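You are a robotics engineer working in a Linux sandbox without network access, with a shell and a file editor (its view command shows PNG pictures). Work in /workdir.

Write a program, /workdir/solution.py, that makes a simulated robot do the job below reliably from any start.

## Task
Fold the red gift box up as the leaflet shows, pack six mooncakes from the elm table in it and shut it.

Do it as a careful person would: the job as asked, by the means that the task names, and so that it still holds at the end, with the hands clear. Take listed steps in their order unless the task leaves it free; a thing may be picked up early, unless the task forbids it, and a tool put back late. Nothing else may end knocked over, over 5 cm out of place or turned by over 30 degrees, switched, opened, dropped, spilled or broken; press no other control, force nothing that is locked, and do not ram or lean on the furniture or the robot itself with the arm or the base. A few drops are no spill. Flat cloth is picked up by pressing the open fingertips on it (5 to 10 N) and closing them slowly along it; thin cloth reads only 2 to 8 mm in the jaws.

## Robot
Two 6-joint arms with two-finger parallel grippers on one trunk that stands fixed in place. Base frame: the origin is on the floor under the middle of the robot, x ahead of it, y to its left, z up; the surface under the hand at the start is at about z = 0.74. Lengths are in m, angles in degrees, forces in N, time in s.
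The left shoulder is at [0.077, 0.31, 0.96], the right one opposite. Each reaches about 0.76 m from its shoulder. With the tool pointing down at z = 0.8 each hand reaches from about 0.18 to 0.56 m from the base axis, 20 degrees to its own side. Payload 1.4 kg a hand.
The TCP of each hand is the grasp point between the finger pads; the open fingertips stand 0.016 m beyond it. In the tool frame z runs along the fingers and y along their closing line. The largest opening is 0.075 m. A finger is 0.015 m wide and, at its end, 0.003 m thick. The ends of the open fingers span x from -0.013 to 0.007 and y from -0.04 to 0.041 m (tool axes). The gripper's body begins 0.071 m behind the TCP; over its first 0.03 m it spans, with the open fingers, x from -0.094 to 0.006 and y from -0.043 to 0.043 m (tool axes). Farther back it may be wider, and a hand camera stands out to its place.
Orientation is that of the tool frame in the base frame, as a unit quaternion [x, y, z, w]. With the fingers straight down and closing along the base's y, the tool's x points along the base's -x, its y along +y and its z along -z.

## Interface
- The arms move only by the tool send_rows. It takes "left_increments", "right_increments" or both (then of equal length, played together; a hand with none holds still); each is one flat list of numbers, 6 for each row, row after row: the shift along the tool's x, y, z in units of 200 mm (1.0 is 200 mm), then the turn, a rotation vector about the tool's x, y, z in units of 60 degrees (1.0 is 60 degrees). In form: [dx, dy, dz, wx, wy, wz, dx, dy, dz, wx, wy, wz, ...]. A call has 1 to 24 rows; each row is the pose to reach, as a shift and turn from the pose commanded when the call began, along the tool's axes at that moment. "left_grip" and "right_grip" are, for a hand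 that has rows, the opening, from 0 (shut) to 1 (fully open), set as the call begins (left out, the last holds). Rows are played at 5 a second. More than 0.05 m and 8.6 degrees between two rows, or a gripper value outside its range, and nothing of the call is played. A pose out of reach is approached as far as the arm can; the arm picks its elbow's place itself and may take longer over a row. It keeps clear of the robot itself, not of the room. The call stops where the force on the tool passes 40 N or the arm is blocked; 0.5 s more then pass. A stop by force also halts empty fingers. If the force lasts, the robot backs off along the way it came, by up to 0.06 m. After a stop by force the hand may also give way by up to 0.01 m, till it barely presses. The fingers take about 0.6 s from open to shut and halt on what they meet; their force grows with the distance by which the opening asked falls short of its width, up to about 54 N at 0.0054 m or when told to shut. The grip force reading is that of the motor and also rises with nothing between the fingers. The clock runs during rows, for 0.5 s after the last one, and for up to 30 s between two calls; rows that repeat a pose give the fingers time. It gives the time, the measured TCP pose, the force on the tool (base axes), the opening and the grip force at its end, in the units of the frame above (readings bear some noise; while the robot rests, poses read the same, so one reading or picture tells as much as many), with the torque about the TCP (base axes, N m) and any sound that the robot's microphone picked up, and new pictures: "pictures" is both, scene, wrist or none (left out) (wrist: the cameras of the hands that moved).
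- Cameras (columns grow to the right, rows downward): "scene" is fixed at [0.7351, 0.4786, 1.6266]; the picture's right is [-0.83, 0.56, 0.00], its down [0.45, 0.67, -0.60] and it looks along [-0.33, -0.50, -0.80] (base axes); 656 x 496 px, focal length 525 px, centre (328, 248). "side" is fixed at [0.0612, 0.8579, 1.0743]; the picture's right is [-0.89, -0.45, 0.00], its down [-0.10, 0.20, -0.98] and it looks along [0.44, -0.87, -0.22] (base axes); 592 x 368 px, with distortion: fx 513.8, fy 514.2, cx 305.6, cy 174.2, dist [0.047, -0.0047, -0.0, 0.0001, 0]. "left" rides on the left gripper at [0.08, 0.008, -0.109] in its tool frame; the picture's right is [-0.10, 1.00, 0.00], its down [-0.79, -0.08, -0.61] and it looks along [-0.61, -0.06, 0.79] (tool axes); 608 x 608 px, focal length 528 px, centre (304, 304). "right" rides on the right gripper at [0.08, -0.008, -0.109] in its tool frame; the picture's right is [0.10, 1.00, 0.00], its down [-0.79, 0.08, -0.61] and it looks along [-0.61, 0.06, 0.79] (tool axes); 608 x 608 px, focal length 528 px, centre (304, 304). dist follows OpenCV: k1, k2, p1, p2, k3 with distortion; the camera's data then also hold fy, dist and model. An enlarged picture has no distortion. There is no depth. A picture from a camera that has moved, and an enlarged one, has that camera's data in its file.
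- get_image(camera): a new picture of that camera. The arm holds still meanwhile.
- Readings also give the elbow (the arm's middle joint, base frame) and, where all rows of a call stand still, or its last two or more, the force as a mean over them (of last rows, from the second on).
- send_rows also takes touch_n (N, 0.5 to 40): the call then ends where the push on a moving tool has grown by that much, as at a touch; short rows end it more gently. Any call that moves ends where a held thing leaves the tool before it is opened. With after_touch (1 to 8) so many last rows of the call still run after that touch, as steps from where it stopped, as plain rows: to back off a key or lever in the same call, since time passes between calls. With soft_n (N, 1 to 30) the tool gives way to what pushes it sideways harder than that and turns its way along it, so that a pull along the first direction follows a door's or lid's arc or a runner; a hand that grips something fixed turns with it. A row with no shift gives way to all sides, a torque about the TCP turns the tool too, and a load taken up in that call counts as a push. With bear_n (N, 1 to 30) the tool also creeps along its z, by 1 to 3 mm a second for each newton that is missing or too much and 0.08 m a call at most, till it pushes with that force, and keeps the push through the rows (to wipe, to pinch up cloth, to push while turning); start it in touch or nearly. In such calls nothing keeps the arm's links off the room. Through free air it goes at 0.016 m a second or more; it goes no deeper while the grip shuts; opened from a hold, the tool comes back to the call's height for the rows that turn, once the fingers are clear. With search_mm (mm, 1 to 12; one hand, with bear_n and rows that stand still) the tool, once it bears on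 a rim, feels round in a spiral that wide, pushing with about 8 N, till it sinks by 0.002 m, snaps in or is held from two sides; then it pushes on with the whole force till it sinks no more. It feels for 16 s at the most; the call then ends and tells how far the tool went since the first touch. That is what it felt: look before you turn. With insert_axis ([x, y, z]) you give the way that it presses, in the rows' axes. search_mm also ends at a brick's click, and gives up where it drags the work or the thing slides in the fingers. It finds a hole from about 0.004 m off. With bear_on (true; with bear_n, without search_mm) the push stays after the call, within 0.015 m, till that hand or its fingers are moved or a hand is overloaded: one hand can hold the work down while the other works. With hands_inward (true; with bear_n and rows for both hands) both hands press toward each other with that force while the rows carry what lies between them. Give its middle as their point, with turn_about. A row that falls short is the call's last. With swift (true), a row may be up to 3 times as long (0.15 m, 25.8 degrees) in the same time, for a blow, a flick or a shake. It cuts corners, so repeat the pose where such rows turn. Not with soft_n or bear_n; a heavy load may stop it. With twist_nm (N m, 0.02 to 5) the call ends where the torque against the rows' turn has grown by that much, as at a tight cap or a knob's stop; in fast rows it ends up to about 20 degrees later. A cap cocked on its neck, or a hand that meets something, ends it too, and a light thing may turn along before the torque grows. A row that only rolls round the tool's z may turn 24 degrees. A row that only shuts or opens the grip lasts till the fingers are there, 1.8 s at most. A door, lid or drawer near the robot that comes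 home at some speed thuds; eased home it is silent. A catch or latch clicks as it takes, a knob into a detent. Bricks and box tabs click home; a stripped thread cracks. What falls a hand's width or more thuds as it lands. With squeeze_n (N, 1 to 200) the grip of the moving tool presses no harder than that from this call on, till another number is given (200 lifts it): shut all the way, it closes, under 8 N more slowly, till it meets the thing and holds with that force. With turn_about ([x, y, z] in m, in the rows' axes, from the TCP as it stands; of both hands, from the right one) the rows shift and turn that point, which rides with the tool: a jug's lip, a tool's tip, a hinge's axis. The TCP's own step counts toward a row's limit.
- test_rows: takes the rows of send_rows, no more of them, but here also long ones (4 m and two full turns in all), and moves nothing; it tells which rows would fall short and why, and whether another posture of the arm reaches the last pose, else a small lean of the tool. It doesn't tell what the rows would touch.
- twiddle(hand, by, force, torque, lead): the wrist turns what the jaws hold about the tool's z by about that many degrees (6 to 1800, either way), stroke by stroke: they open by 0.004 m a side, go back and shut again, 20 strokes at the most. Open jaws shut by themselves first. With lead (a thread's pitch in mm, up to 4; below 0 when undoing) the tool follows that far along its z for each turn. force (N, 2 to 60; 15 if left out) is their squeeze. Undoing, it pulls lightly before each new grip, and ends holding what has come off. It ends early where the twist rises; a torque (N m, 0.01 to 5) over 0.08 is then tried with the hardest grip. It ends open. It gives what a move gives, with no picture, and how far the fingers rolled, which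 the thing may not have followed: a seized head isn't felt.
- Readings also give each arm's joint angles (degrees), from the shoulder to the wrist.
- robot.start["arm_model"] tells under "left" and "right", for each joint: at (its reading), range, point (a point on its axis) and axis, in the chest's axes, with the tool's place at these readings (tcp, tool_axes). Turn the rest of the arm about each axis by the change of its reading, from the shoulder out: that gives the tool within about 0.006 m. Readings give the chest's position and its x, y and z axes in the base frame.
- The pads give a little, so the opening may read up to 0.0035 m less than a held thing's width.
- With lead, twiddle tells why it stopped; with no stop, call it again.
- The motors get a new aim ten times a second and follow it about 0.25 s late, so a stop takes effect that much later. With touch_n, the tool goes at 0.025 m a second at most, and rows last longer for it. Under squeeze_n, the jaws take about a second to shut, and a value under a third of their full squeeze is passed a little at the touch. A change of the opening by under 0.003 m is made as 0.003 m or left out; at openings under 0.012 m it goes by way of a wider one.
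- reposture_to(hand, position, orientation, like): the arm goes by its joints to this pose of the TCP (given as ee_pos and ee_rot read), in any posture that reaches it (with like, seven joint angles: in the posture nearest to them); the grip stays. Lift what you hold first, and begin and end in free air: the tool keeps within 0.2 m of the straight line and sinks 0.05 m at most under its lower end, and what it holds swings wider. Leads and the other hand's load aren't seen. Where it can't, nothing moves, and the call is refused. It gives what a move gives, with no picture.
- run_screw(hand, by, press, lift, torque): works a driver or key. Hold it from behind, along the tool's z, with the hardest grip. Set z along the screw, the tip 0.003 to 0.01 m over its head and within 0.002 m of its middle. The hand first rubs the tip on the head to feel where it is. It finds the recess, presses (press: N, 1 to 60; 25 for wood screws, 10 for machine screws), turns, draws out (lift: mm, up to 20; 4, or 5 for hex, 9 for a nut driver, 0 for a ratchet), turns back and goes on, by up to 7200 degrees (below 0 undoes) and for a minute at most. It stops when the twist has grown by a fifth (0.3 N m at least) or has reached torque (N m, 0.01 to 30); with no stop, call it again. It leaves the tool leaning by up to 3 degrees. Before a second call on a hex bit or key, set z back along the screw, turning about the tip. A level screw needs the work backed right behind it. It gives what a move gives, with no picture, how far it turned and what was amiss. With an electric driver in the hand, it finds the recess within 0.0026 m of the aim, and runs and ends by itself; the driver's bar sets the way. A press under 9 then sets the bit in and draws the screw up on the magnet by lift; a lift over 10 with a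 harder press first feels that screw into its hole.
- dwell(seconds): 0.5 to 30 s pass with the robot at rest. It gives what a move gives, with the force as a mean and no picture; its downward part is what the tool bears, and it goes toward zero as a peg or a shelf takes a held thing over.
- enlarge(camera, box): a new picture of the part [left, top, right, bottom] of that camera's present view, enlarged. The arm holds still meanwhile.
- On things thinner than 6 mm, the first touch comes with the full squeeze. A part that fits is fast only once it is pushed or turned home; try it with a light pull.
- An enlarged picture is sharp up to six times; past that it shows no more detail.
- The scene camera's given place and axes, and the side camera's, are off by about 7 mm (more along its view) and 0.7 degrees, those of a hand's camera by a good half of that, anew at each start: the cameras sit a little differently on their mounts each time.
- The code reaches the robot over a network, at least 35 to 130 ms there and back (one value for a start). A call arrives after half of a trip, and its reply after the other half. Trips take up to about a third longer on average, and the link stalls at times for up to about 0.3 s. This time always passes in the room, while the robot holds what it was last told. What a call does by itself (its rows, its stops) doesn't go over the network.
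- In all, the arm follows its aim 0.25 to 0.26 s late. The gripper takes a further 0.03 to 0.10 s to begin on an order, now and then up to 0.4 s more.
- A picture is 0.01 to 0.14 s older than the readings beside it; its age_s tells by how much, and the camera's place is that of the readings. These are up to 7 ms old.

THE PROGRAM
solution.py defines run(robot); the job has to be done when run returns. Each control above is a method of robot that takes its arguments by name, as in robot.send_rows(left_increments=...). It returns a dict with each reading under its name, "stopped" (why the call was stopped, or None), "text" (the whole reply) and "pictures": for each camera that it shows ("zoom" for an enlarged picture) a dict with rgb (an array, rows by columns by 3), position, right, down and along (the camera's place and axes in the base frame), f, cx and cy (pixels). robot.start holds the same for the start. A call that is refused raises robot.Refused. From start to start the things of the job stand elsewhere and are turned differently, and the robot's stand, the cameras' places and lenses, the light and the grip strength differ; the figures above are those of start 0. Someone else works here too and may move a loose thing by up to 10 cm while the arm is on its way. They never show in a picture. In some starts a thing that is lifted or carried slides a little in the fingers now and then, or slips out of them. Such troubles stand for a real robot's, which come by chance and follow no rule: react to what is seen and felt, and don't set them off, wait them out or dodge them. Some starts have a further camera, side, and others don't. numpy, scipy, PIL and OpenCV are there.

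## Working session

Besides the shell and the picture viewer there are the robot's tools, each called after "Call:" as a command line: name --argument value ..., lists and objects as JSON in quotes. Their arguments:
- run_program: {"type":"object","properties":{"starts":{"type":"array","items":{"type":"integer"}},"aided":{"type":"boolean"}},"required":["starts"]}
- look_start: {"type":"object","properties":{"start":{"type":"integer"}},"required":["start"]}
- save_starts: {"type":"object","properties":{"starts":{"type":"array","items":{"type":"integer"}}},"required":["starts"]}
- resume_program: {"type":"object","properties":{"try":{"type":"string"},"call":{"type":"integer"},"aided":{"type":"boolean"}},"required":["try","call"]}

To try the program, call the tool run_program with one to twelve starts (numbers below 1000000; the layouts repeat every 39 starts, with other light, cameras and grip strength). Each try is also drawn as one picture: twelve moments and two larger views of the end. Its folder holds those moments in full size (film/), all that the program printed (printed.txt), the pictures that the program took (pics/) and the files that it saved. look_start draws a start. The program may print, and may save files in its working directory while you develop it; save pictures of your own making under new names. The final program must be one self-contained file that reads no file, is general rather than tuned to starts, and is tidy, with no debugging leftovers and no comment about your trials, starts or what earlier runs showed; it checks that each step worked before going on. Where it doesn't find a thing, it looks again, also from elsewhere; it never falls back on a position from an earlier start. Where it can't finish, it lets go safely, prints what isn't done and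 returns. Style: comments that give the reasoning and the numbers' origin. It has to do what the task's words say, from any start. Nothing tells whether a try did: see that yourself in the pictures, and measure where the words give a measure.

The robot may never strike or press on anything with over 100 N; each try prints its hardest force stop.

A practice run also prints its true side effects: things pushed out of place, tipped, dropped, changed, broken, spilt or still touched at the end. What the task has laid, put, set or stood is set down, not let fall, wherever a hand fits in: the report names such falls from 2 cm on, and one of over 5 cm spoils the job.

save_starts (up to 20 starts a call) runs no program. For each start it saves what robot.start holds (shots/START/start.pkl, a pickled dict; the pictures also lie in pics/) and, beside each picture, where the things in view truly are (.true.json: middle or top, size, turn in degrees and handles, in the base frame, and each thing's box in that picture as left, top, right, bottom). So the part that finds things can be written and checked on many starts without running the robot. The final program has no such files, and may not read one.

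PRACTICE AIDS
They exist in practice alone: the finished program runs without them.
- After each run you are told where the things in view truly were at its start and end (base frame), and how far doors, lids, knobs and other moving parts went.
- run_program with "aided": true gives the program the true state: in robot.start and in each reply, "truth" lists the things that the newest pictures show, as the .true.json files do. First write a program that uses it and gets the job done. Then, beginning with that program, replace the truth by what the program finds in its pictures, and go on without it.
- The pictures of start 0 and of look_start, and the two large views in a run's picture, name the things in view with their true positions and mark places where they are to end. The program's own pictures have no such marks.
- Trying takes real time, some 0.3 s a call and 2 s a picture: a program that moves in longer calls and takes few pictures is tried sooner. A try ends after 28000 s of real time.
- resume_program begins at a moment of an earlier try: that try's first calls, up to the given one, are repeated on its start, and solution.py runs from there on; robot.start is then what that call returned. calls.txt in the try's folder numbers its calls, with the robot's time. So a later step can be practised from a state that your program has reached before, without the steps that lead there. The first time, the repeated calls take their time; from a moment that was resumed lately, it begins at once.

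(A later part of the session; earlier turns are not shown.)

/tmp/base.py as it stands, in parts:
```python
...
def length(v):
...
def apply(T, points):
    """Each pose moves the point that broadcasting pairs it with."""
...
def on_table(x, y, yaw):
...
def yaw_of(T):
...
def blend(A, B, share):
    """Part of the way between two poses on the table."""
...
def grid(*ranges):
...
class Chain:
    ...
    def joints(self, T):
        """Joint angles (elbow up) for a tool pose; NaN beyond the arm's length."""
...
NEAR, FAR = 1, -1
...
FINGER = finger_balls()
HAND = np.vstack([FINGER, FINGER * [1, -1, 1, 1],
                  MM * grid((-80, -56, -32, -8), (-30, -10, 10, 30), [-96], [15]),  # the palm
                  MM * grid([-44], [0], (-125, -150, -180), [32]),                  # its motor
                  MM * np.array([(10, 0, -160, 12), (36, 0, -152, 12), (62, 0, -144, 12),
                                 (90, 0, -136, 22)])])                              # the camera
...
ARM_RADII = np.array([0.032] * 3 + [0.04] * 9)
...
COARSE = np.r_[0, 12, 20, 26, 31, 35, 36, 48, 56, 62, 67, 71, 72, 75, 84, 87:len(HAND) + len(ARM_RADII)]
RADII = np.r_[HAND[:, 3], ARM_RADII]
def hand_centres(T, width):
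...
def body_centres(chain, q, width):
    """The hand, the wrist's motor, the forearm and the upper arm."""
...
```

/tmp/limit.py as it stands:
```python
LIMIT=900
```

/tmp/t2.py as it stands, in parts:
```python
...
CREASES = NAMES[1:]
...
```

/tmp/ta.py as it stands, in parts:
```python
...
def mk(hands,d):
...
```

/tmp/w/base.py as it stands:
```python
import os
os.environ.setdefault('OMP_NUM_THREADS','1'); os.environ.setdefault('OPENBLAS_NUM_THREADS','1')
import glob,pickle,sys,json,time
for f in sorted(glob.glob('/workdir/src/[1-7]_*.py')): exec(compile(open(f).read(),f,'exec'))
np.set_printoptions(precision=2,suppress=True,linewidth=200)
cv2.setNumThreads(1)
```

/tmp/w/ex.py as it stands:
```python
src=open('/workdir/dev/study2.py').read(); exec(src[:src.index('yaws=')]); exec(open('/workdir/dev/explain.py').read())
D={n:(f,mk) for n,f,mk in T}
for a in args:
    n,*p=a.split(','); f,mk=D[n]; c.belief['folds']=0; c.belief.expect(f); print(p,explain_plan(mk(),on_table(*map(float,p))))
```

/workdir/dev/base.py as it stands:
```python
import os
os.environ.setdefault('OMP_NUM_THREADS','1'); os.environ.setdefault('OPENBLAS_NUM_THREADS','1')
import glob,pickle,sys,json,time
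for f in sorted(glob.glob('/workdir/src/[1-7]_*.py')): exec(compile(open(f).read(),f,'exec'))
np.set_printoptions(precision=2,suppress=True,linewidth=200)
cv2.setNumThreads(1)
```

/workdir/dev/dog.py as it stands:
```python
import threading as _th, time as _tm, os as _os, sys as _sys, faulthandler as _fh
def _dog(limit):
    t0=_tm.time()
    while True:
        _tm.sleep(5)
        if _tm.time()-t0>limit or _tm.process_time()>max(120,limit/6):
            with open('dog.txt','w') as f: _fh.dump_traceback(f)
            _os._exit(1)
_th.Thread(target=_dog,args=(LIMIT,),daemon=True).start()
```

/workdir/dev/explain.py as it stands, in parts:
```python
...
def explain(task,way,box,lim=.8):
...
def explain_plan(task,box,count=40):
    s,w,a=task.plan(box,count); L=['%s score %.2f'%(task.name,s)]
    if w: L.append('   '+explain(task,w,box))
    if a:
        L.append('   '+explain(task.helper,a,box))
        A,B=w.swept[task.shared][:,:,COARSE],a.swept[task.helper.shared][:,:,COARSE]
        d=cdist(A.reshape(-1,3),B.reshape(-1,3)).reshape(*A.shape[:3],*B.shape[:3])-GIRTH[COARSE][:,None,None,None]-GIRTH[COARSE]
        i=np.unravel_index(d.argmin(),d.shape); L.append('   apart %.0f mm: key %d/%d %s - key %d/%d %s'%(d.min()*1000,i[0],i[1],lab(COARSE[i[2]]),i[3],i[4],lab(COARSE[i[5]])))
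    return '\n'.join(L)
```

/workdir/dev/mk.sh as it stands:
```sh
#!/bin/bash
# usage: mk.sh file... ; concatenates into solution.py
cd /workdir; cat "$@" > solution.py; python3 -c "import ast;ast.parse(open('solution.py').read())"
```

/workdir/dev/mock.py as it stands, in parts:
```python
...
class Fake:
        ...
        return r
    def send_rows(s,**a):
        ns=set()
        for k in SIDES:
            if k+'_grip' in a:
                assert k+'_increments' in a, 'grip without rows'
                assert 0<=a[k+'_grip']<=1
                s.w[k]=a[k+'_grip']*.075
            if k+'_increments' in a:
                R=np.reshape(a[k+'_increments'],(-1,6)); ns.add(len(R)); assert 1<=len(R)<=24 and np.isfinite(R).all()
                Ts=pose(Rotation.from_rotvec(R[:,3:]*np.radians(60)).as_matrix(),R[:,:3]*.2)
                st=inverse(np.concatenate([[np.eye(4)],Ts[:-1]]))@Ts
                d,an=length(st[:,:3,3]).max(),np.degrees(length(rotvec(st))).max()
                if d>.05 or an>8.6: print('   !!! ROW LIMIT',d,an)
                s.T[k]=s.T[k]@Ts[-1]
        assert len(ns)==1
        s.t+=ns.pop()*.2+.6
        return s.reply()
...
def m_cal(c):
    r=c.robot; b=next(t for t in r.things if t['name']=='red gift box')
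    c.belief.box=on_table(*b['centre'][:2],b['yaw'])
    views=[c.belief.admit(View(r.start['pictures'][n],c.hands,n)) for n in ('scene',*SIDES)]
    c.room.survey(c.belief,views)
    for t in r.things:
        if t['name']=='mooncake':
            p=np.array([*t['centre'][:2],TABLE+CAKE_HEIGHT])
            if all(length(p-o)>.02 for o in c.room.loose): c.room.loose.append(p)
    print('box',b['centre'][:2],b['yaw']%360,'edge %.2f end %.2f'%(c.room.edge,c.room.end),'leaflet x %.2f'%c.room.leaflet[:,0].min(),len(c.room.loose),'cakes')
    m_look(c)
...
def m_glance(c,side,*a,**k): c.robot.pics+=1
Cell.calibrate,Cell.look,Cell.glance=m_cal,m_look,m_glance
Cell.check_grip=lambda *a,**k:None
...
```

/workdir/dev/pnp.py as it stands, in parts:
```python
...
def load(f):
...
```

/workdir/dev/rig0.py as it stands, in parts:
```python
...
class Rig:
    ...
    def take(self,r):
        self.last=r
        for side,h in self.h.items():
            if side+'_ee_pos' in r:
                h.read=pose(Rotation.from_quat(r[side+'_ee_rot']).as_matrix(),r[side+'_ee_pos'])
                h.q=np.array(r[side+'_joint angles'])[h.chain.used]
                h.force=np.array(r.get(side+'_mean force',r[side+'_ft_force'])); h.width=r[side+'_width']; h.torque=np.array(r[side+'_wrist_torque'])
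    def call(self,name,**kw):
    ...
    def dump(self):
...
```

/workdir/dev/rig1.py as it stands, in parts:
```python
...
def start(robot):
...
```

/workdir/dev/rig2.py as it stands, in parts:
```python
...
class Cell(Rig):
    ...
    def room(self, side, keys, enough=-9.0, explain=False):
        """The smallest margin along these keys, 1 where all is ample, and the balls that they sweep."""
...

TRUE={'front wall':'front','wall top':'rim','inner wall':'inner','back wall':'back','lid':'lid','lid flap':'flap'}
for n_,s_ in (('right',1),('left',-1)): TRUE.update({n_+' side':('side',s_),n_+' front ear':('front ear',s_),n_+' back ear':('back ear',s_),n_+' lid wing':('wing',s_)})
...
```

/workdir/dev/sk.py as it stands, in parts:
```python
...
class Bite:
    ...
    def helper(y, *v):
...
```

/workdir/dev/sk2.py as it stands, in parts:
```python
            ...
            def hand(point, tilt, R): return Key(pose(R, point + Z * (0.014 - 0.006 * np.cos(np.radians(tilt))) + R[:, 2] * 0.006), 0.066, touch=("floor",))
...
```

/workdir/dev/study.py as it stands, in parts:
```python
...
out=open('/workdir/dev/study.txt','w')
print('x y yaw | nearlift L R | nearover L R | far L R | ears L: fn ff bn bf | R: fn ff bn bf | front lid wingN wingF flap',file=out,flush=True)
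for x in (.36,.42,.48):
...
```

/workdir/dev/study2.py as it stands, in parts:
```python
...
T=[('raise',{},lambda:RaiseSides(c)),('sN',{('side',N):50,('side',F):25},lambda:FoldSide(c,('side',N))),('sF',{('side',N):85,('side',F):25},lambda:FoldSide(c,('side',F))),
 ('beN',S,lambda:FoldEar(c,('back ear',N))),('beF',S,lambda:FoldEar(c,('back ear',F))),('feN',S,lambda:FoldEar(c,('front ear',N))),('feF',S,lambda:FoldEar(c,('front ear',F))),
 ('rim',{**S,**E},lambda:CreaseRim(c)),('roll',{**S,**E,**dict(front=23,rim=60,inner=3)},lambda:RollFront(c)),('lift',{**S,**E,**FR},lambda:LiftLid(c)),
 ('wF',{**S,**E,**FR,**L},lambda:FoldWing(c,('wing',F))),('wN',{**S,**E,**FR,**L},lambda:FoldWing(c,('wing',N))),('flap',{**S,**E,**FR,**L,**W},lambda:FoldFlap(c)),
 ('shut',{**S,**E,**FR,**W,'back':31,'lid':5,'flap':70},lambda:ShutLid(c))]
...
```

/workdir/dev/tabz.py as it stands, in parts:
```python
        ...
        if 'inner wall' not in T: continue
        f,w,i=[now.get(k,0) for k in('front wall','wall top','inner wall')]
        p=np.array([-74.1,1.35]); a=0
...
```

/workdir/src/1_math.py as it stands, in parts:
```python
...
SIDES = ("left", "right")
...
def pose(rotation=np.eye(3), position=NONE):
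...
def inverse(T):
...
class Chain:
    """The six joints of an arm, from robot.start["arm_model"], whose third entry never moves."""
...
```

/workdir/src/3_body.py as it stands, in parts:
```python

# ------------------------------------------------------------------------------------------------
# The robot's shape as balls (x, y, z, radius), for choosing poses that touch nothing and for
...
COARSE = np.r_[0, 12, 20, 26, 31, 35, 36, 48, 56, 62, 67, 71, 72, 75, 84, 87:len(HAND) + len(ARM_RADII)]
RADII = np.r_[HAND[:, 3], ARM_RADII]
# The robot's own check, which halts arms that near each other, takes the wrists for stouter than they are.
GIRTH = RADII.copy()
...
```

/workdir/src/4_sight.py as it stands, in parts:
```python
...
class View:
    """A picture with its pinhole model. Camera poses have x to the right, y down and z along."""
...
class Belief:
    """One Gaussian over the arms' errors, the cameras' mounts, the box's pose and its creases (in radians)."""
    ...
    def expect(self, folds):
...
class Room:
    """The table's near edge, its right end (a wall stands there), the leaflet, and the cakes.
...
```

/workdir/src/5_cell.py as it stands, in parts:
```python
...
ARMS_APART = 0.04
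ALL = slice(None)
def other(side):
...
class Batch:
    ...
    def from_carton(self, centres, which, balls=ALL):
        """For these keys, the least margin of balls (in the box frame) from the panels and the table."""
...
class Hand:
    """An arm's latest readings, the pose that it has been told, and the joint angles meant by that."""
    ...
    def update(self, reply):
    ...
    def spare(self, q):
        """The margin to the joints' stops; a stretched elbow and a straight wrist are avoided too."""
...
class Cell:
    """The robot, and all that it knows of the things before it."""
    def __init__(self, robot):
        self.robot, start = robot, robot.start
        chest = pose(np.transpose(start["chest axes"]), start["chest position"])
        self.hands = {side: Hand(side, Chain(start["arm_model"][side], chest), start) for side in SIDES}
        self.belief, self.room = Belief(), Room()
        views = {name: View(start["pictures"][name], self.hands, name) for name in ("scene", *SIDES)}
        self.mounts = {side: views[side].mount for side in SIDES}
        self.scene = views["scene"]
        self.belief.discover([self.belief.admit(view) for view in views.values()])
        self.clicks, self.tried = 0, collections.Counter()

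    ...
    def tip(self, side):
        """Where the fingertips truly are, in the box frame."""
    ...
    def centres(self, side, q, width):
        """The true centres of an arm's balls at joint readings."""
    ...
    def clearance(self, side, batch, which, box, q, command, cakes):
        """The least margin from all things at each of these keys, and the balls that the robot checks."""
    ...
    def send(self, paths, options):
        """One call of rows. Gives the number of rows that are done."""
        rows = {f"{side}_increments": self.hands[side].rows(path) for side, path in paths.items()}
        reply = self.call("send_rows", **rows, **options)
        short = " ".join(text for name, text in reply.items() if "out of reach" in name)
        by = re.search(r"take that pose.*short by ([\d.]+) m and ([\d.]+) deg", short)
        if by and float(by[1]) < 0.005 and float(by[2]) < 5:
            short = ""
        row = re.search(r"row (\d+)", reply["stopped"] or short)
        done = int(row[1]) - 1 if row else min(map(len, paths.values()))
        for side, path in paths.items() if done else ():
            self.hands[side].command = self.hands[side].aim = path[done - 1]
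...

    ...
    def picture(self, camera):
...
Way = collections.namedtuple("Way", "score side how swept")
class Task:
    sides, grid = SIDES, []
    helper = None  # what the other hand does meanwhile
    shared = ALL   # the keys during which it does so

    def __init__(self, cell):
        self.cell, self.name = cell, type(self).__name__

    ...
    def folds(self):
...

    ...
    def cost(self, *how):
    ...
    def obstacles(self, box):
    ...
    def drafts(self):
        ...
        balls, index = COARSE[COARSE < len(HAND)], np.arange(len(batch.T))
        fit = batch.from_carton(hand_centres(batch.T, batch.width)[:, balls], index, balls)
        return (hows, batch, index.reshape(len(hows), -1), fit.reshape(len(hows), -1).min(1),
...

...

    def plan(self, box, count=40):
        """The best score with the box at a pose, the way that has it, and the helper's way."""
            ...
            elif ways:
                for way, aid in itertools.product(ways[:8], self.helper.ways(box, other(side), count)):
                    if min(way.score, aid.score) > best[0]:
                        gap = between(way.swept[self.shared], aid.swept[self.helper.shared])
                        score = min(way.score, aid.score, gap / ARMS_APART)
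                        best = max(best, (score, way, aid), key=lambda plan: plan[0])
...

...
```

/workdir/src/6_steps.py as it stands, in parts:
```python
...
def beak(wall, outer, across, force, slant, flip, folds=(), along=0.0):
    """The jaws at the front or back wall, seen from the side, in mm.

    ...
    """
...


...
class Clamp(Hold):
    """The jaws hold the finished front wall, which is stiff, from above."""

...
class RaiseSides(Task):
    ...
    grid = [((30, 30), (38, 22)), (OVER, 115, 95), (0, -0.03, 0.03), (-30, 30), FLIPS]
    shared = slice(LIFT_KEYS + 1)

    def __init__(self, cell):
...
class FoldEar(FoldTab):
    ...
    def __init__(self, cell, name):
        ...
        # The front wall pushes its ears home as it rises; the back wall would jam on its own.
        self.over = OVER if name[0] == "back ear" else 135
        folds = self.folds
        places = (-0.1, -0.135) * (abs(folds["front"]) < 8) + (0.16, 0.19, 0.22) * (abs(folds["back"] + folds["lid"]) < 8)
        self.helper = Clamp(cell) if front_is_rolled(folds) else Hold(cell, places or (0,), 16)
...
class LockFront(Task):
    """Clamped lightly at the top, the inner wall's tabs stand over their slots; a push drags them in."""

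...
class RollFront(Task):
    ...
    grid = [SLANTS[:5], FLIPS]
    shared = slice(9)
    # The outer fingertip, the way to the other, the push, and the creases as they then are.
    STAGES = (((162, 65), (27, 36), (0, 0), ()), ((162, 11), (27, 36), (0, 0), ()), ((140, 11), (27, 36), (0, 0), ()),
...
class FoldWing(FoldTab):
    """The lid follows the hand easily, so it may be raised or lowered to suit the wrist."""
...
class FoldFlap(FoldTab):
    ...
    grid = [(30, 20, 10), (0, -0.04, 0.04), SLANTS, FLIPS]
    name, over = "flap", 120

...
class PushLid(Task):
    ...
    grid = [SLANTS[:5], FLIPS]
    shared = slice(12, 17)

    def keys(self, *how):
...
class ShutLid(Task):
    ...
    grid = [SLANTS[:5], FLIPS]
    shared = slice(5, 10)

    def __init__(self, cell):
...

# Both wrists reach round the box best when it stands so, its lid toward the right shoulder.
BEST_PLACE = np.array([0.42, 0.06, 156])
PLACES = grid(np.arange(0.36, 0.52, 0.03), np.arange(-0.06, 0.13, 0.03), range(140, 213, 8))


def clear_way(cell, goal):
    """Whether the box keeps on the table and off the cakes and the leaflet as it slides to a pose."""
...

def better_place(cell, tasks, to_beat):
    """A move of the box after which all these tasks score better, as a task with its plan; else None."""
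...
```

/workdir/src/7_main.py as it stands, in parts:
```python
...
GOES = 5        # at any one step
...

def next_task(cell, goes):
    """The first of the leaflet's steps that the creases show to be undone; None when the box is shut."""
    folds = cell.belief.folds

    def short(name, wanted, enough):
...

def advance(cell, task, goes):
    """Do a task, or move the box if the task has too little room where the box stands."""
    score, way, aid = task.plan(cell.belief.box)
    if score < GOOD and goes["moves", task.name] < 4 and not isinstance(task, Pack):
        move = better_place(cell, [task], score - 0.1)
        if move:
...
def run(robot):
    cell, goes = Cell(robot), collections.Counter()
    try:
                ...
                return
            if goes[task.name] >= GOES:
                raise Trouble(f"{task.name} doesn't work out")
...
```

```bash
cd /workdir; cat > dev/ed.py <<'EOF'
import glob
def sub(f,a,b,n=1):
    f=glob.glob('/workdir/src/%s*'%f)[0] if len(str(f))==1 else f
    s=open(f).read(); assert s.count(a)==n,(f,s.count(a),a); open(f,'w').write(s.replace(a,b))
def between(f,a,b,new):
    "replace from the start of a up to (not including) b"
    f=glob.glob('/workdir/src/%s*'%f)[0] if len(str(f))==1 else f
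    s=open(f).read(); assert s.count(a)==1,(f,s.count(a),a); i=s.index(a); j=s.index(b,i+1) if b else len(s); open(f,'w').write(s[:i]+new+s[j:])
EOF
python3 - <<'EOF'
exec(open('/workdir/dev/ed.py').read())
sub(5,'''    helper = None  # what the other hand does meanwhile
    shared = ALL   # the keys during which it does so
''','''    helper = None               # what the other hand does meanwhile
    together = [(ALL, ALL)]     # which keys of the two fall in the same time
    place = (0.41, 0.01, 172)   # where both wrists reach round the box best, for this step and the next ones
''')
between(5,'        fit = batch.from_carton(hand_centres','    def plan(self','''        centres = hand_centres(batch.T, batch.width)
        fit = batch.from_carton(centres[:, balls], index, balls)
        return (hows, batch, index.reshape(len(hows), -1), fit.reshape(len(hows), -1).min(1),
                np.array([self.cost(*how) for how in hows]), centres[:, BULK])

    def ways(self, box, side, count, rival=None):
        """The best few ways for a hand, if need be beside the other arm; one that has failed counts for less."""
        cell, hand, (hows, batch, index, fit, costs, bulk) = self.cell, self.cell.hands[side], self.drafts
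        q, command = cell.joints(side, batch, box)
        # The arm counts as blocked when a joint lags by 22 degrees; a fingertip can't land beside the table.
        landing = np.where(batch.T[:, 2, 3] < 0.008, apply(box, batch.T[:, :3, 3])[:, 0] - cell.room.edge, 1)
        reach = np.nanmin([hand.spare(q), hand.spare(command), (20.5 - abs(command - q).max(1)) / 4,
                           (landing - batch.width / 4) / 0.015], 0)
        margins = rough = np.minimum(reach[index].min(1), fit)
        if rival is not None:
            gaps = cdist(apply(box, bulk).reshape(-1, 3), rival[:, 0, COARSE].mean(0)) - GIRTH[COARSE]
            gaps = (gaps.min(1).reshape(len(hows), -1, len(BULK)) - GIRTH[BULK]).min((1, 2))
            rough = np.minimum(margins, gaps / (2.5 * ARMS_APART))
        costs = costs + [0.25 * cell.tried[self.name, side, how] for how in hows]
        best = [k for k in np.argsort(costs - np.minimum(rough, 1) - 0.02 * np.minimum(rough, 3))[:count]
                if margins[k] > -1]
        if not best:
            return []
        which = index[best].ravel()
        clear, aimed = cell.clearance(side, batch, which, box, q[which], command[which], self.obstacles(box))
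        margins = np.minimum(margins[best], clear.reshape(len(best), -1).min(1))
        scores = np.minimum(margins, 1) + 0.02 * np.minimum(margins, 3) - costs[best]
        swept = np.concatenate([aimed, body_centres(hand.chain, q[which], batch.width[which])], 1)
        swept = swept.reshape(len(best), -1, 2, len(RADII), 3)
        return [Way(scores[k], side, hows[best[k]], swept[k]) for k in np.argsort(-scores)]

''')
sub(5,'''                for way, aid in itertools.product(ways[:8], self.helper.ways(box, other(side), count)):
                    if min(way.score, aid.score) > best[0]:
                        gap = between(way.swept[self.shared], aid.swept[self.helper.shared])
''','''                aids = self.helper.ways(box, other(side), count, ways[0].swept[self.together[0][0]])
                for way, aid in itertools.product(ways[:8], aids):
                    if min(way.score, aid.score) > best[0]:
                        gap = min(between(way.swept[own], aid.swept[its]) for own, its in self.together)
''')
sub(3,'RADII = np.r_[HAND[:, 3], ARM_RADII]\n','BULK = np.array([0, 36, 72, 75, 84, 87, 90, 94])  # fewer still: fingertips, palm, motor and camera\nRADII = np.r_[HAND[:, 3], ARM_RADII]\n')
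sub(6,'    shared = slice(LIFT_KEYS + 1)\n','    together = [(np.s_[:LIFT_KEYS + 1], ALL)]\n',2)
sub(6,'    shared = slice(9)\n','    together = [(np.s_[:9], ALL)]\n')
sub(6,'    shared = slice(12, 17)\n','')
sub(6,'    shared = slice(5, 10)\n','    together = [(np.s_[1:2], np.s_[:12]), (np.s_[2:6], np.s_[11:15]), (np.s_[6:11], np.s_[15:17])]\n    place = FoldWing.place\n')
sub(6,'''    over = OVER

''','''    over, place = OVER, (0.42, 0.06, 156)

''')
sub(6,'name, over = "flap", 120','name, over, place = "flap", 120, (0.42, 0.06, 166)')
between(6,'# Both wrists reach round the box best when','def clear_way','''PLACES = grid(np.arange(0.36, 0.52, 0.03), np.arange(-0.06, 0.13, 0.03), range(140, 213, 8))


''')
between(6,'def better_place','# ------','''def better_place(cell, task, now):
    """A move of the box after which a task scores clearly better than now, as a task with its plan; else None."""
    box, best, to_beat, tests = cell.belief.box, None, -1, 0
    here = np.array([*box[:2, 3], yaw_of(box) % 360])
    costs = length((PLACES - task.place) / [0.4, 0.5, 200]) + length((PLACES - here) / [2, 2, 800])
    mover = Drag if max(cell.belief.folds["side", s] for s in (NEAR, FAR)) < 15 else Carry
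    for k in np.argsort(costs):
        if AMPLE - costs[k] <= to_beat or tests >= 60:
            break
        goal = on_table(*PLACES[k])
        if length((PLACES[k] - here) / [0.02, 0.02, 6]) < 1 or not clear_way(cell, goal):
            continue
        tests += 1
        score = min(task.plan(goal, 16)[0], AMPLE)
        for share in (1, 0.55) if score > max(now + 0.12, to_beat + costs[k]) else ():
            move = mover(cell, blend(box, goal, share))
            plan = move.plan(box, 20)
            if plan[0] > 0.2:
                if score - costs[k] - (1 - share) / 3 > to_beat:
                    best, to_beat = (move, plan), score - costs[k] - (1 - share) / 3
                break
            tests += 3
    return best


''')
sub(6,'PLACES = grid(','AMPLE = 0.65  # a plan that scores so much can\'t gain by a move\nPLACES = grid(')
sub(7,'better_place(cell, [task], score - 0.1)','better_place(cell, task, score)')
s=open('dev/explain.py').read()
s=s.replace("        A,B=w.swept[task.shared][:,:,COARSE],a.swept[task.helper.shared][:,:,COARSE]\n","        own,its=min(task.together,key=lambda p:between(w.swept[p[0]],a.swept[p[1]])); A,B=w.swept[own][:,:,COARSE],a.swept[its][:,:,COARSE]\n").replace("i[0],i[1]","i[0]+(own.start or 0),i[1]").replace("i[3],i[4]","i[3]+(its.start or 0),i[4]")
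open('dev/explain.py','w').write(s)
EOF
python3 -c "
exec(open('dev/base.py').read()); print(len(HAND),len(FINGER),HAND[BULK]*1000)"
python3 /tmp/w/ex.py shut,.42,.06,156 shut,.42,.06,180 shut,.42,.09,164 shut,.42,.06,166 ; timeout 300 python3 dev/study2.py lift shut raise;  timeout 200 python3 dev/mock.py 32 -v
```

```text
95 36 [[   4.32    1.68   -2.      1.68]
 [   4.32   -1.68   -2.      1.68]
 [ -80.    -30.    -96.     15.  ]
 [ -80.     30.    -96.     15.  ]
 [  -8.    -30.    -96.     15.  ]
 [  -8.     30.    -96.     15.  ]
 [ -44.      0.   -180.     32.  ]
 [  90.      0.   -136.     22.  ]]
['.42', '.06', '156'] ShutLid score 0.22
   left (35, -1) 0.92 cost 0.12: 
   right (20, 1) 0.22 cost 0.10: carton 0.31@2(fing35 vs ('wing', -1) 4mm)
   apart 21 mm: key 5/1 fing35 - key 11/1 palm
['.42', '.06', '180'] ShutLid score 0.24
   left (0, -1) 0.58 cost 0.00: q 0.57@4[27. 44. 60. 78. 96. 27.]; cmd 0.57@4[27. 44. 60. 78. 96. 27.]
   right (-35, 1) 0.57 cost 0.17: q 0.73@1[  1.  27. 145. -44.  48.  40.]; cmd 0.73@1[  1.  27. 145. -44.  48.  40.]
   apart 9 mm: key 8/0 fing0 - key 16/0 fing12
['.42', '.09', '164'] ShutLid score 0.22
   left (35, -1) 0.91 cost 0.12: 
   right (20, 1) 0.22 cost 0.10: carton 0.31@2(fing35 vs ('wing', -1) 4mm)
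   apart 21 mm: key 5/1 fing35 - key 11/1 palm
['.42', '.06', '166'] ShutLid score 0.32
   left (35, -1) 0.91 cost 0.12: 
   right (0, 1) 1.03 cost 0.00: 
   apart 13 mm: key 7/0 fing35 - key 16/0 palm
raise    yaw [140, 148, 156, 164, 172, 180, 188, 196, 204, 212]
  y=0.00 x0.37  5  5  3  6  9  4  9  6  3  5 | x0.42  2  6  7  7  7  7  8  7  7  6 | x0.47  6  6  4  6  8 -1  8  6  4  6
  y=0.06 x0.37 -1  2  1  1  7  2  7  6  6  7 | x0.42  5  6  6  4  8  8  8  8  7  4 | x0.47  6  4  3  8  6  8  8  7  7  7
  y=0.12 x0.37 -1 -1 -1 -1  1  0  3  6  8  3 | x0.42  2  3  4  3  1  6  8  8  7  7 | x0.47  5  7  5  7 -1  8  7  7  7  7
   cpu/plan 0.250
lift    yaw [140, 148, 156, 164, 172, 180, 188, 196, 204, 212]
  y=0.00 x0.37 -1 -1 -1  0  1  3  5  5  5  5 | x0.42 -1  3  5  8  9  9  5  9  9  7 | x0.47  6  7  8  9  9  9  9  9 -1 -1
  y=0.06 x0.37 -1 -1 -1  0  2  3  5  5  5  5 | x0.42 -1  5  7  3  5  5  5  5  9  2 | x0.47  8  8  9  9  9 10 10 10 -1 -1
  y=0.12 x0.37 -1 -1 -1  6  3  3  5  5  5  9 | x0.42 -1  4  9  8  5  5  5  5  9 -1 | x0.47  7  8  9  9 10 10  5  9 -1 -1
   cpu/plan 0.093
shut    yaw [140, 148, 156, 164, 172, 180, 188, 196, 204, 212]
  y=0.00 x0.37 -1 -1 -1 -1 -1 -1 -1 -1 -1 -1 | x0.42 -1 -1 -1 -1 -1 -1 -1 -1 -1 -1 | x0.47  2  1  0 -1 -1 -1 -1 -1 -1 -1
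  y=0.06 x0.37 -1 -1  2  4  3  1  3  3  3  2 | x0.42  0  2  2  3  3  2  3  2  2  2 | x0.47  2  2  2  2  3  1  0  1  0 -1
  y=0.12 x0.37 -1  0  2  3  4  2  3  3  2  3 | x0.42 -1  2  2  2  3  3  3  2  1  1 | x0.47  2  2  2  1  2  2  1  1  0 -1
   cpu/plan 0.060
== 32 box [0.422, 0.037] 181.0 edge 0.27 end -0.44 leaflet x 0.69 6 cakes
  RaiseSides              0.81 right ((38, 22), 115, 0, 30, -1) 0.81 ((-0.045, 5, 150, 90), np.float64(1.02)) t=3 cpu=2.2 
  Carry                   1.03 left (('side', 1), 0, 0, 1) 1.03 None t=54 cpu=3.8 -> [0.42 0.03] 172
  ('side', 1)             0.86 right (147, 0, 35, -1) 0.86 None t=71 cpu=4.4 
  ('side', -1)            0.78 left (147, 0, 35, -1) 0.78 None t=99 cpu=4.9 
  ('back ear', 1)         0.77 right (0, 1, 34) 0.77 ((-0.135, 0, 150, 0), np.float64(1.05)) t=133 cpu=5.8 
  Carry                   1.03 left (('side', 1), 0, 0, 1) 1.03 None t=167 cpu=7.0 -> [0.42 0.03] 164
  ('back ear', -1)        0.80 right (12, 1, 0) 0.80 ((-0.135, 0, 240, 0), np.float64(1.05)) t=183 cpu=7.5 
  ('front ear', 1)        1.03 left (0, -1, 0) 1.03 ((0.16, 0, 180, 0), np.float64(1.05)) t=217 cpu=8.1 
  ('front ear', -1)       0.85 left (36, -1, 18) 0.85 ((0.16, 0, 180, 0), np.float64(1.05)) t=249 cpu=8.7 
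  CreaseRim               0.94 left (12, 0, 30, -1) 1.03 ((0.04, 30, 270, 0), np.float64(0.94)) t=281 cpu=9.5 
  RollFront               0.93 left (20, -1) 0.93 ((0.05, 0, 150, 0), np.float64(1.04)) t=334 cpu=10.1 
  LiftLid                 0.82 right (14, -0.04, -30, 1) 0.83 ((0.02, 30, 90, 0), np.float64(0.96)) t=391 cpu=11.1 
  Carry                   1.03 left ('front', 0, 0, -1) 1.03 None t=430 cpu=17.0 -> [0.42 0.06] 148
  ('wing', -1)            0.45 right (65, 1, 0, 0) 0.45 ((0, -1, 0), np.float64(1.03)) t=444 cpu=17.7 
  Carry                   1.03 left ('front', 0, 0, -1) 1.03 None t=477 cpu=20.4 -> [0.42 0.06] 156
  ('wing', 1)             0.54 right (45, -1, 50, 0) 0.54 ((0, -1, 0), np.float64(1.04)) t=489 cpu=21.2 
  Carry                   1.04 left ('front', 0, 0, -1) 1.04 None t=521 cpu=22.8 -> [0.42 0.06] 172
  flap                    0.87 right (10, 0, -20, 1) 0.87 ((0, -1, 0), np.float64(1.04)) t=534 cpu=23.5 
  cake 1                  0.65 left (18, 240) 1.06 ((18, 150, 0), np.float64(1.02)) t=565 cpu=25.0 
  cake 2                  0.63 left (30, 180) 1.02 ((30, 135, 0), np.float64(0.9)) t=585 cpu=26.4 
  cake 3                  0.65 right (18, 135) 1.05 ((18, 195, 0), np.float64(1.05)) t=604 cpu=27.8 
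  cake 4                  0.64 right (18, 105) 1.04 ((18, 225, 0), np.float64(1.02)) t=626 cpu=28.8 
  cake 5                  0.64 left (18, 270) 1.03 ((18, 210, 0), np.float64(0.81)) t=650 cpu=29.8 
  cake 6                  0.37 right (30, 195) 1.03 ((30, 150, 0), np.float64(0.34)) t=671 cpu=30.5 
  ShutLid                 0.32 left (35, -1) 0.90 ((0, 1), np.float64(1.04)) t=693 cpu=36.7 
  PressLid                1.04 left (0, 240) 1.04 None t=743 cpu=37.2 
   RaiseSides Carry sN sF beN Carry beF feN feF CreaseRim RollFront LiftLid Carry wF Carry wN Carry flap c1 c2 c3 c4 c5 c6:0.4 ShutLid:0.3 PressLid
   sim 760 s, 316 calls, 113 pics, cpu 37
```

```bash
cd /workdir; python3 - <<'EOF'
exec(open('/workdir/dev/ed.py').read())
sub(5,"self.clicks, self.tried = 0, collections.Counter()","self.clicks, self.goes, self.tried = 0, collections.Counter(), collections.Counter()")
s=open('src/7_main.py').read()
s=s.replace("def next_task(cell, goes):","def next_task(cell):").replace("    folds = cell.belief.folds\n","    folds, goes = cell.belief.folds, cell.goes\n").replace("def advance(cell, task, goes):","def advance(cell, task):")
s=s.replace("    score, way, aid = task.plan(cell.belief.box)\n","    goes, (score, way, aid) = cell.goes, task.plan(cell.belief.box)\n").replace("cell, goes = Cell(robot), collections.Counter()","cell = Cell(robot)").replace("next_task(cell, goes)","next_task(cell)").replace("if goes[task.name] >= GOES","if cell.goes[task.name] >= GOES").replace("advance(cell, task, goes)","advance(cell, task)")
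open('src/7_main.py','w').write(s)
EOF
cat > dev/harness.py <<'EOF'
# ---- dev harness (appended after src). Needs LIMIT, CHEAT, RESUME, STOP from /tmp/limit.py
import pickle, time, os, traceback, sys
np.set_printoptions(precision=1,suppress=True,linewidth=220)
TRUE={'front wall':'front','wall top':'rim','inner wall':'inner','back wall':'back','lid':'lid','lid flap':'flap'}
for _w,_s in (('right',NEAR),('left',FAR)):
    for _a,_b in (('side','side'),('front ear','front ear'),('back ear','back ear'),('lid wing','wing')): TRUE[_w+' '+_a]=(_b,_s)
def sn(n): return n.replace('cake ','c') if isinstance(n,str) else ''.join(w[0] for w in n[0].split())+'NF'[n[1]<0]
AB={n:(n[:2] if isinstance(n,str) else sn(n)) for n in CREASES}
class Dv: n=0; t=0; now={}; fresh={}; box=None; tilt=0; cakes=[]; views=[]; t0=time.time(); shown={}; task=''; steps=0
_out=open('out.txt','w'); _log=open('calls.log','w')
def say(*a):
    s=' '.join(map(str,a)).replace('np.float64','')
    print(s,file=_out,flush=True); print('## '+s,file=_log,flush=True)
_print=print
def take_truth(r):
    Dv.fresh={}
    for t in r.get('truth') or []:
        if t['name']=='red gift box': Dv.box=on_table(*t['centre'][:2],t['yaw']); Dv.tilt=t.get('tilt',0)
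        if 'now' in t and t['name'][13:] in TRUE: Dv.fresh[TRUE[t['name'][13:]]]=t['now']
    Dv.now.update(Dv.fresh)
    if r.get('truth'): Dv.cakes=[t['centre'] for t in r['truth'] if t['name']=='mooncake']
def fs(f): return ' '.join('%s%.0f'%(AB[n],f[n]) for n in CREASES if abs(f.get(n,0))>1.5)
_call=Cell.call
def call(c,name,**a):
    Dv.n+=1
    try: r=_call(c,name,**a)
    except Trouble as e: say('   REFUSED',Dv.n,e); raise
    Dv.t=r.get('time',Dv.t); take_truth(r); Dv.last=r
    if name=='send_rows':
        L=[]
        for s in SIDES:
            if s+'_increments' in a:
                T=c.tip(s); L.append('%s[%d] %s w%.0f F%s'%(s[0],len(a[s+'_increments'])//6,(T[:3,3]*1000).round(),c.hands[s].width*1000,(np.array(r[s+'_ft_force'])@c.belief.box[:3,:3]).round()))
        ch={n:v for n,v in Dv.fresh.items() if abs(v-Dv.shown.get(n,0))>1.5}; Dv.shown.update(ch)
        bx=''
        if Dv.box is not None:
            D=inverse(c.belief.box)@Dv.box; bx='B(%.0f,%.0f,%.0f%s)'%(D[0,3]*1000,D[1,3]*1000,yaw_of(D),' t%d'%Dv.tilt if Dv.tilt else '')
        print(Dv.n,'%.0f'%Dv.t,*L,bx,' '.join('%s%.0f'%(AB[n],v) for n,v in ch.items()),r['stopped'] or '',r.get('heard') or '',file=_log,flush=True)
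        short=[v for k,v in r.items() if 'out of reach' in k]
        if r['stopped'] or short or r.get('heard'): say('   call',Dv.n,(r['stopped'] or '')[:110],str(short)[:170] if short else '',r.get('heard') or '')
    else: print(Dv.n,'%.0f'%Dv.t,name,a if name!='enlarge' else '',fs(Dv.fresh) if name=='dwell' else '',file=_log,flush=True)
    return r
Cell.call=call
_vinit=View.__init__
def vinit(v,picture,hands,name):
    _vinit(v,picture,hands,name); v.raw=dict(call=Dv.n,name=name,picture={k:x for k,x in picture.items() if k!='rgb'},hands={s:dict(read=h.read,q=h.q,width=h.width) for s,h in hands.items()},truth=dict(box=Dv.box,fresh=dict(Dv.fresh),now=dict(Dv.now),cakes=Dv.cakes))
    Dv.views.append(v)
View.__init__=vinit
def record(kind,c,before):
    os.makedirs('rec',exist_ok=True)
    pickle.dump(dict(kind=kind,task=Dv.task,before=before,after=(c.belief.x,c.belief.P),room=dict(vars(c.room)),start=Dv.start,views=[dict(v.raw,png=cv2.imencode('.png',v.rgb,[cv2.IMWRITE_PNG_COMPRESSION,1])[1]) for v in Dv.views]),open('rec/%04d_%s.pkl'%(Dv.n,kind),'wb')); Dv.views=[]
def compare(c,fresh):
    if Dv.box is None: return '',False
    D=inverse(Dv.box)@c.belief.box; f=c.belief.folds
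    bad={n:f[n]-v for n,v in fresh.items() if abs(f[n]-v)>4}
    return 'err(%.0f,%.0f,%.1f) '%(D[0,3]*1000,D[1,3]*1000,yaw_of(D))+' '.join('%s%+.0f'%(AB[n],v) for n,v in bad.items()), length(D[:2,3])>.02 or abs(yaw_of(D))>5 or any(abs(v)>12 for v in bad.values())
def checkpoint(c):
    os.makedirs('cp',exist_ok=True)
    pickle.dump(dict(n=Dv.n,x=c.belief.x,P=c.belief.P,room=dict(vars(c.room)),hands={s:{k:v for k,v in vars(h).items() if k!='chain'} for s,h in c.hands.items()},
        rest={k:v for k,v in vars(c).items() if k not in ('robot','hands','belief','room','scene')},start=Dv.start,scene=Dv.scene,now=Dv.now),open('cp/%d.pkl'%Dv.n,'wb'))
def watched(name):
    f=getattr(Cell,name)
    def g(c,*a,**k):
        before=c.belief.x.copy(),c.belief.P.copy(); Dv.views=[]; t=time.process_time(); err=None
        try: res=f(c,*a,**k)
        except Trouble as e: err=e
        fresh={}
        for v in Dv.views: fresh.update(v.raw['truth']['fresh'])
        nv=len(Dv.views); record(name,c,before); text,bad=compare(c,fresh)
        if name=='glance':
            print('## glance',a,text,err or '',file=_log,flush=True)
        else:
            say('  %s@%d t=%.0f v%d %.1fs'%(name,Dv.n,Dv.t,nv,time.process_time()-t),'B(%.3f,%.3f,%.0f)'%(*c.belief.box[:2,3],yaw_of(c.belief.box)%360),fs(Dv.now if Dv.box is not None else c.belief.folds),'|',text,'VISION FAIL' if bad or err else '', 'cakes %d+%d'%(len(c.room.loose),len(c.room.packed)))
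            if CHEAT and (bad or err) and Dv.box is not None:
                c.belief.box=Dv.box; c.belief.expect(fresh); err=None; res=None
            if not err: checkpoint(c)
        if err: raise err
        return res
    setattr(Cell,name,g)
for _n in ('look','glance','calibrate'): watched(_n)
def _subs(c):
    for s in c.__subclasses__(): yield s; yield from _subs(s)
def _wrapdo(C):
    f=C.__dict__['do']
    def do(s,way,aid):
        Dv.task=s.name; w=way if isinstance(way,Way) else way[1]
        if STOP and STOP(s,Dv): say('STOP before',s.name); raise SystemExit
        Dv.steps+=1
        say('%s@%d'%(sn(s.name),Dv.n),'%.2f'%getattr(s,'planned',9),w.side,w.how,aid.how if aid else '',('-> (%.2f,%.2f,%.0f)'%(*s.goal[:2,3],yaw_of(s.goal)%360)) if hasattr(s,'goal') else '','[real %.0f cpu %.0f]'%(time.time()-Dv.t0,time.process_time()))
        try: return f(s,way,aid)
        except Trouble as e: say('  TROUBLE@%d'%Dv.n,str(e)[:160],'in',[fr.name+':%d'%fr.lineno for fr in traceback.extract_tb(e.__traceback__)][1:4]); raise
    C.do=do
def _wrapplan(C):
    f=C.__dict__['plan']
    def plan(s,box,*a,**k):
        r=f(s,box,*a,**k)
        if np.allclose(box,s.cell.belief.box): s.planned=r[0]
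        return r
    C.plan=plan
for _C in [Task]+list(_subs(Task)):
    if 'do' in _C.__dict__: _wrapdo(_C)
    if 'plan' in _C.__dict__: _wrapplan(_C)
_init=Cell.__init__
def cinit(c,robot):
    if not RESUME:
        Dv.start={k:v for k,v in robot.start.items() if k not in ('pictures','truth','text')}; Dv.scene=robot.start['pictures']['scene']; take_truth(robot.start)
        return _init(c,robot)
    cp=pickle.load(open(RESUME,'rb')); Dv.n,Dv.start,Dv.scene,Dv.now=cp['n'],cp['start'],cp['scene'],cp['now']; start=cp['start']; c.robot=robot
    chest=pose(np.transpose(start["chest axes"]),start["chest position"])
    c.hands={s:Hand(s,Chain(start["arm_model"][s],chest),start) for s in SIDES}
    for s in SIDES: vars(c.hands[s]).update(cp['hands'][s])
    c.belief,c.room=Belief(),Room(); c.belief.x,c.belief.P=cp['x'],cp['P']; vars(c.room).update(cp['room']); vars(c).update(cp['rest']); c.scene=View(cp['scene'],c.hands,'scene')
    Cell.calibrate=lambda c:None
    if AFTER_RESUME: AFTER_RESUME(c)
Cell.__init__=cinit
_run=run
def run(robot):
    try: _run(robot); say('END')
    except SystemExit: pass
    except Exception: say(traceback.format_exc()); raise
    finally: say('[sim %.0f calls %d real %.0f cpu %.0f]'%(Dv.t,Dv.n,time.time()-Dv.t0,time.process_time()))
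EOF
cat > dev/b.sh <<'EOF'
#!/bin/bash
# dev build: b.sh LIMIT [python assignments...]   e.g. b.sh 3000 'CHEAT=1' 'RESUME="/workdir/runs/x/cp/50.pkl"' 'STOP=lambda s,d:d.steps>=2'
cd /workdir; { echo "LIMIT=$1; CHEAT=0; RESUME=None; STOP=None; AFTER_RESUME=None"; shift; for a in "$@"; do echo "$a"; done; } > /tmp/limit.py
dev/mk.sh src/[1-7]_*.py /tmp/limit.py dev/dog.py dev/harness.py
EOF
chmod +x dev/b.sh; dev/b.sh 1500 CHEAT=1 'STOP=lambda s,d:d.steps>=4'; timeout 100 python3 dev/mock.py 3
```

```text
== 3 box [0.36, -0.035] 192.0 edge 0.15 end -0.54 leaflet x 0.52 6 cakes
cake 2: there is no way to the box for this cake
cake 6: no way is free
cake 6: no way is free
cake 6: no way is free
cake 6: no way is free
cake 6: no way is free
Not done: cake 6 doesn't work out.
   Drag RaiseSides sF beN beF feN feF CreaseRim RollFront LiftLid Carry wF:0.4 wN:0.3 flap c1 c2 c2 c3 c4 c5
   sim 622 s, 253 calls, 103 pics, cpu 43
```

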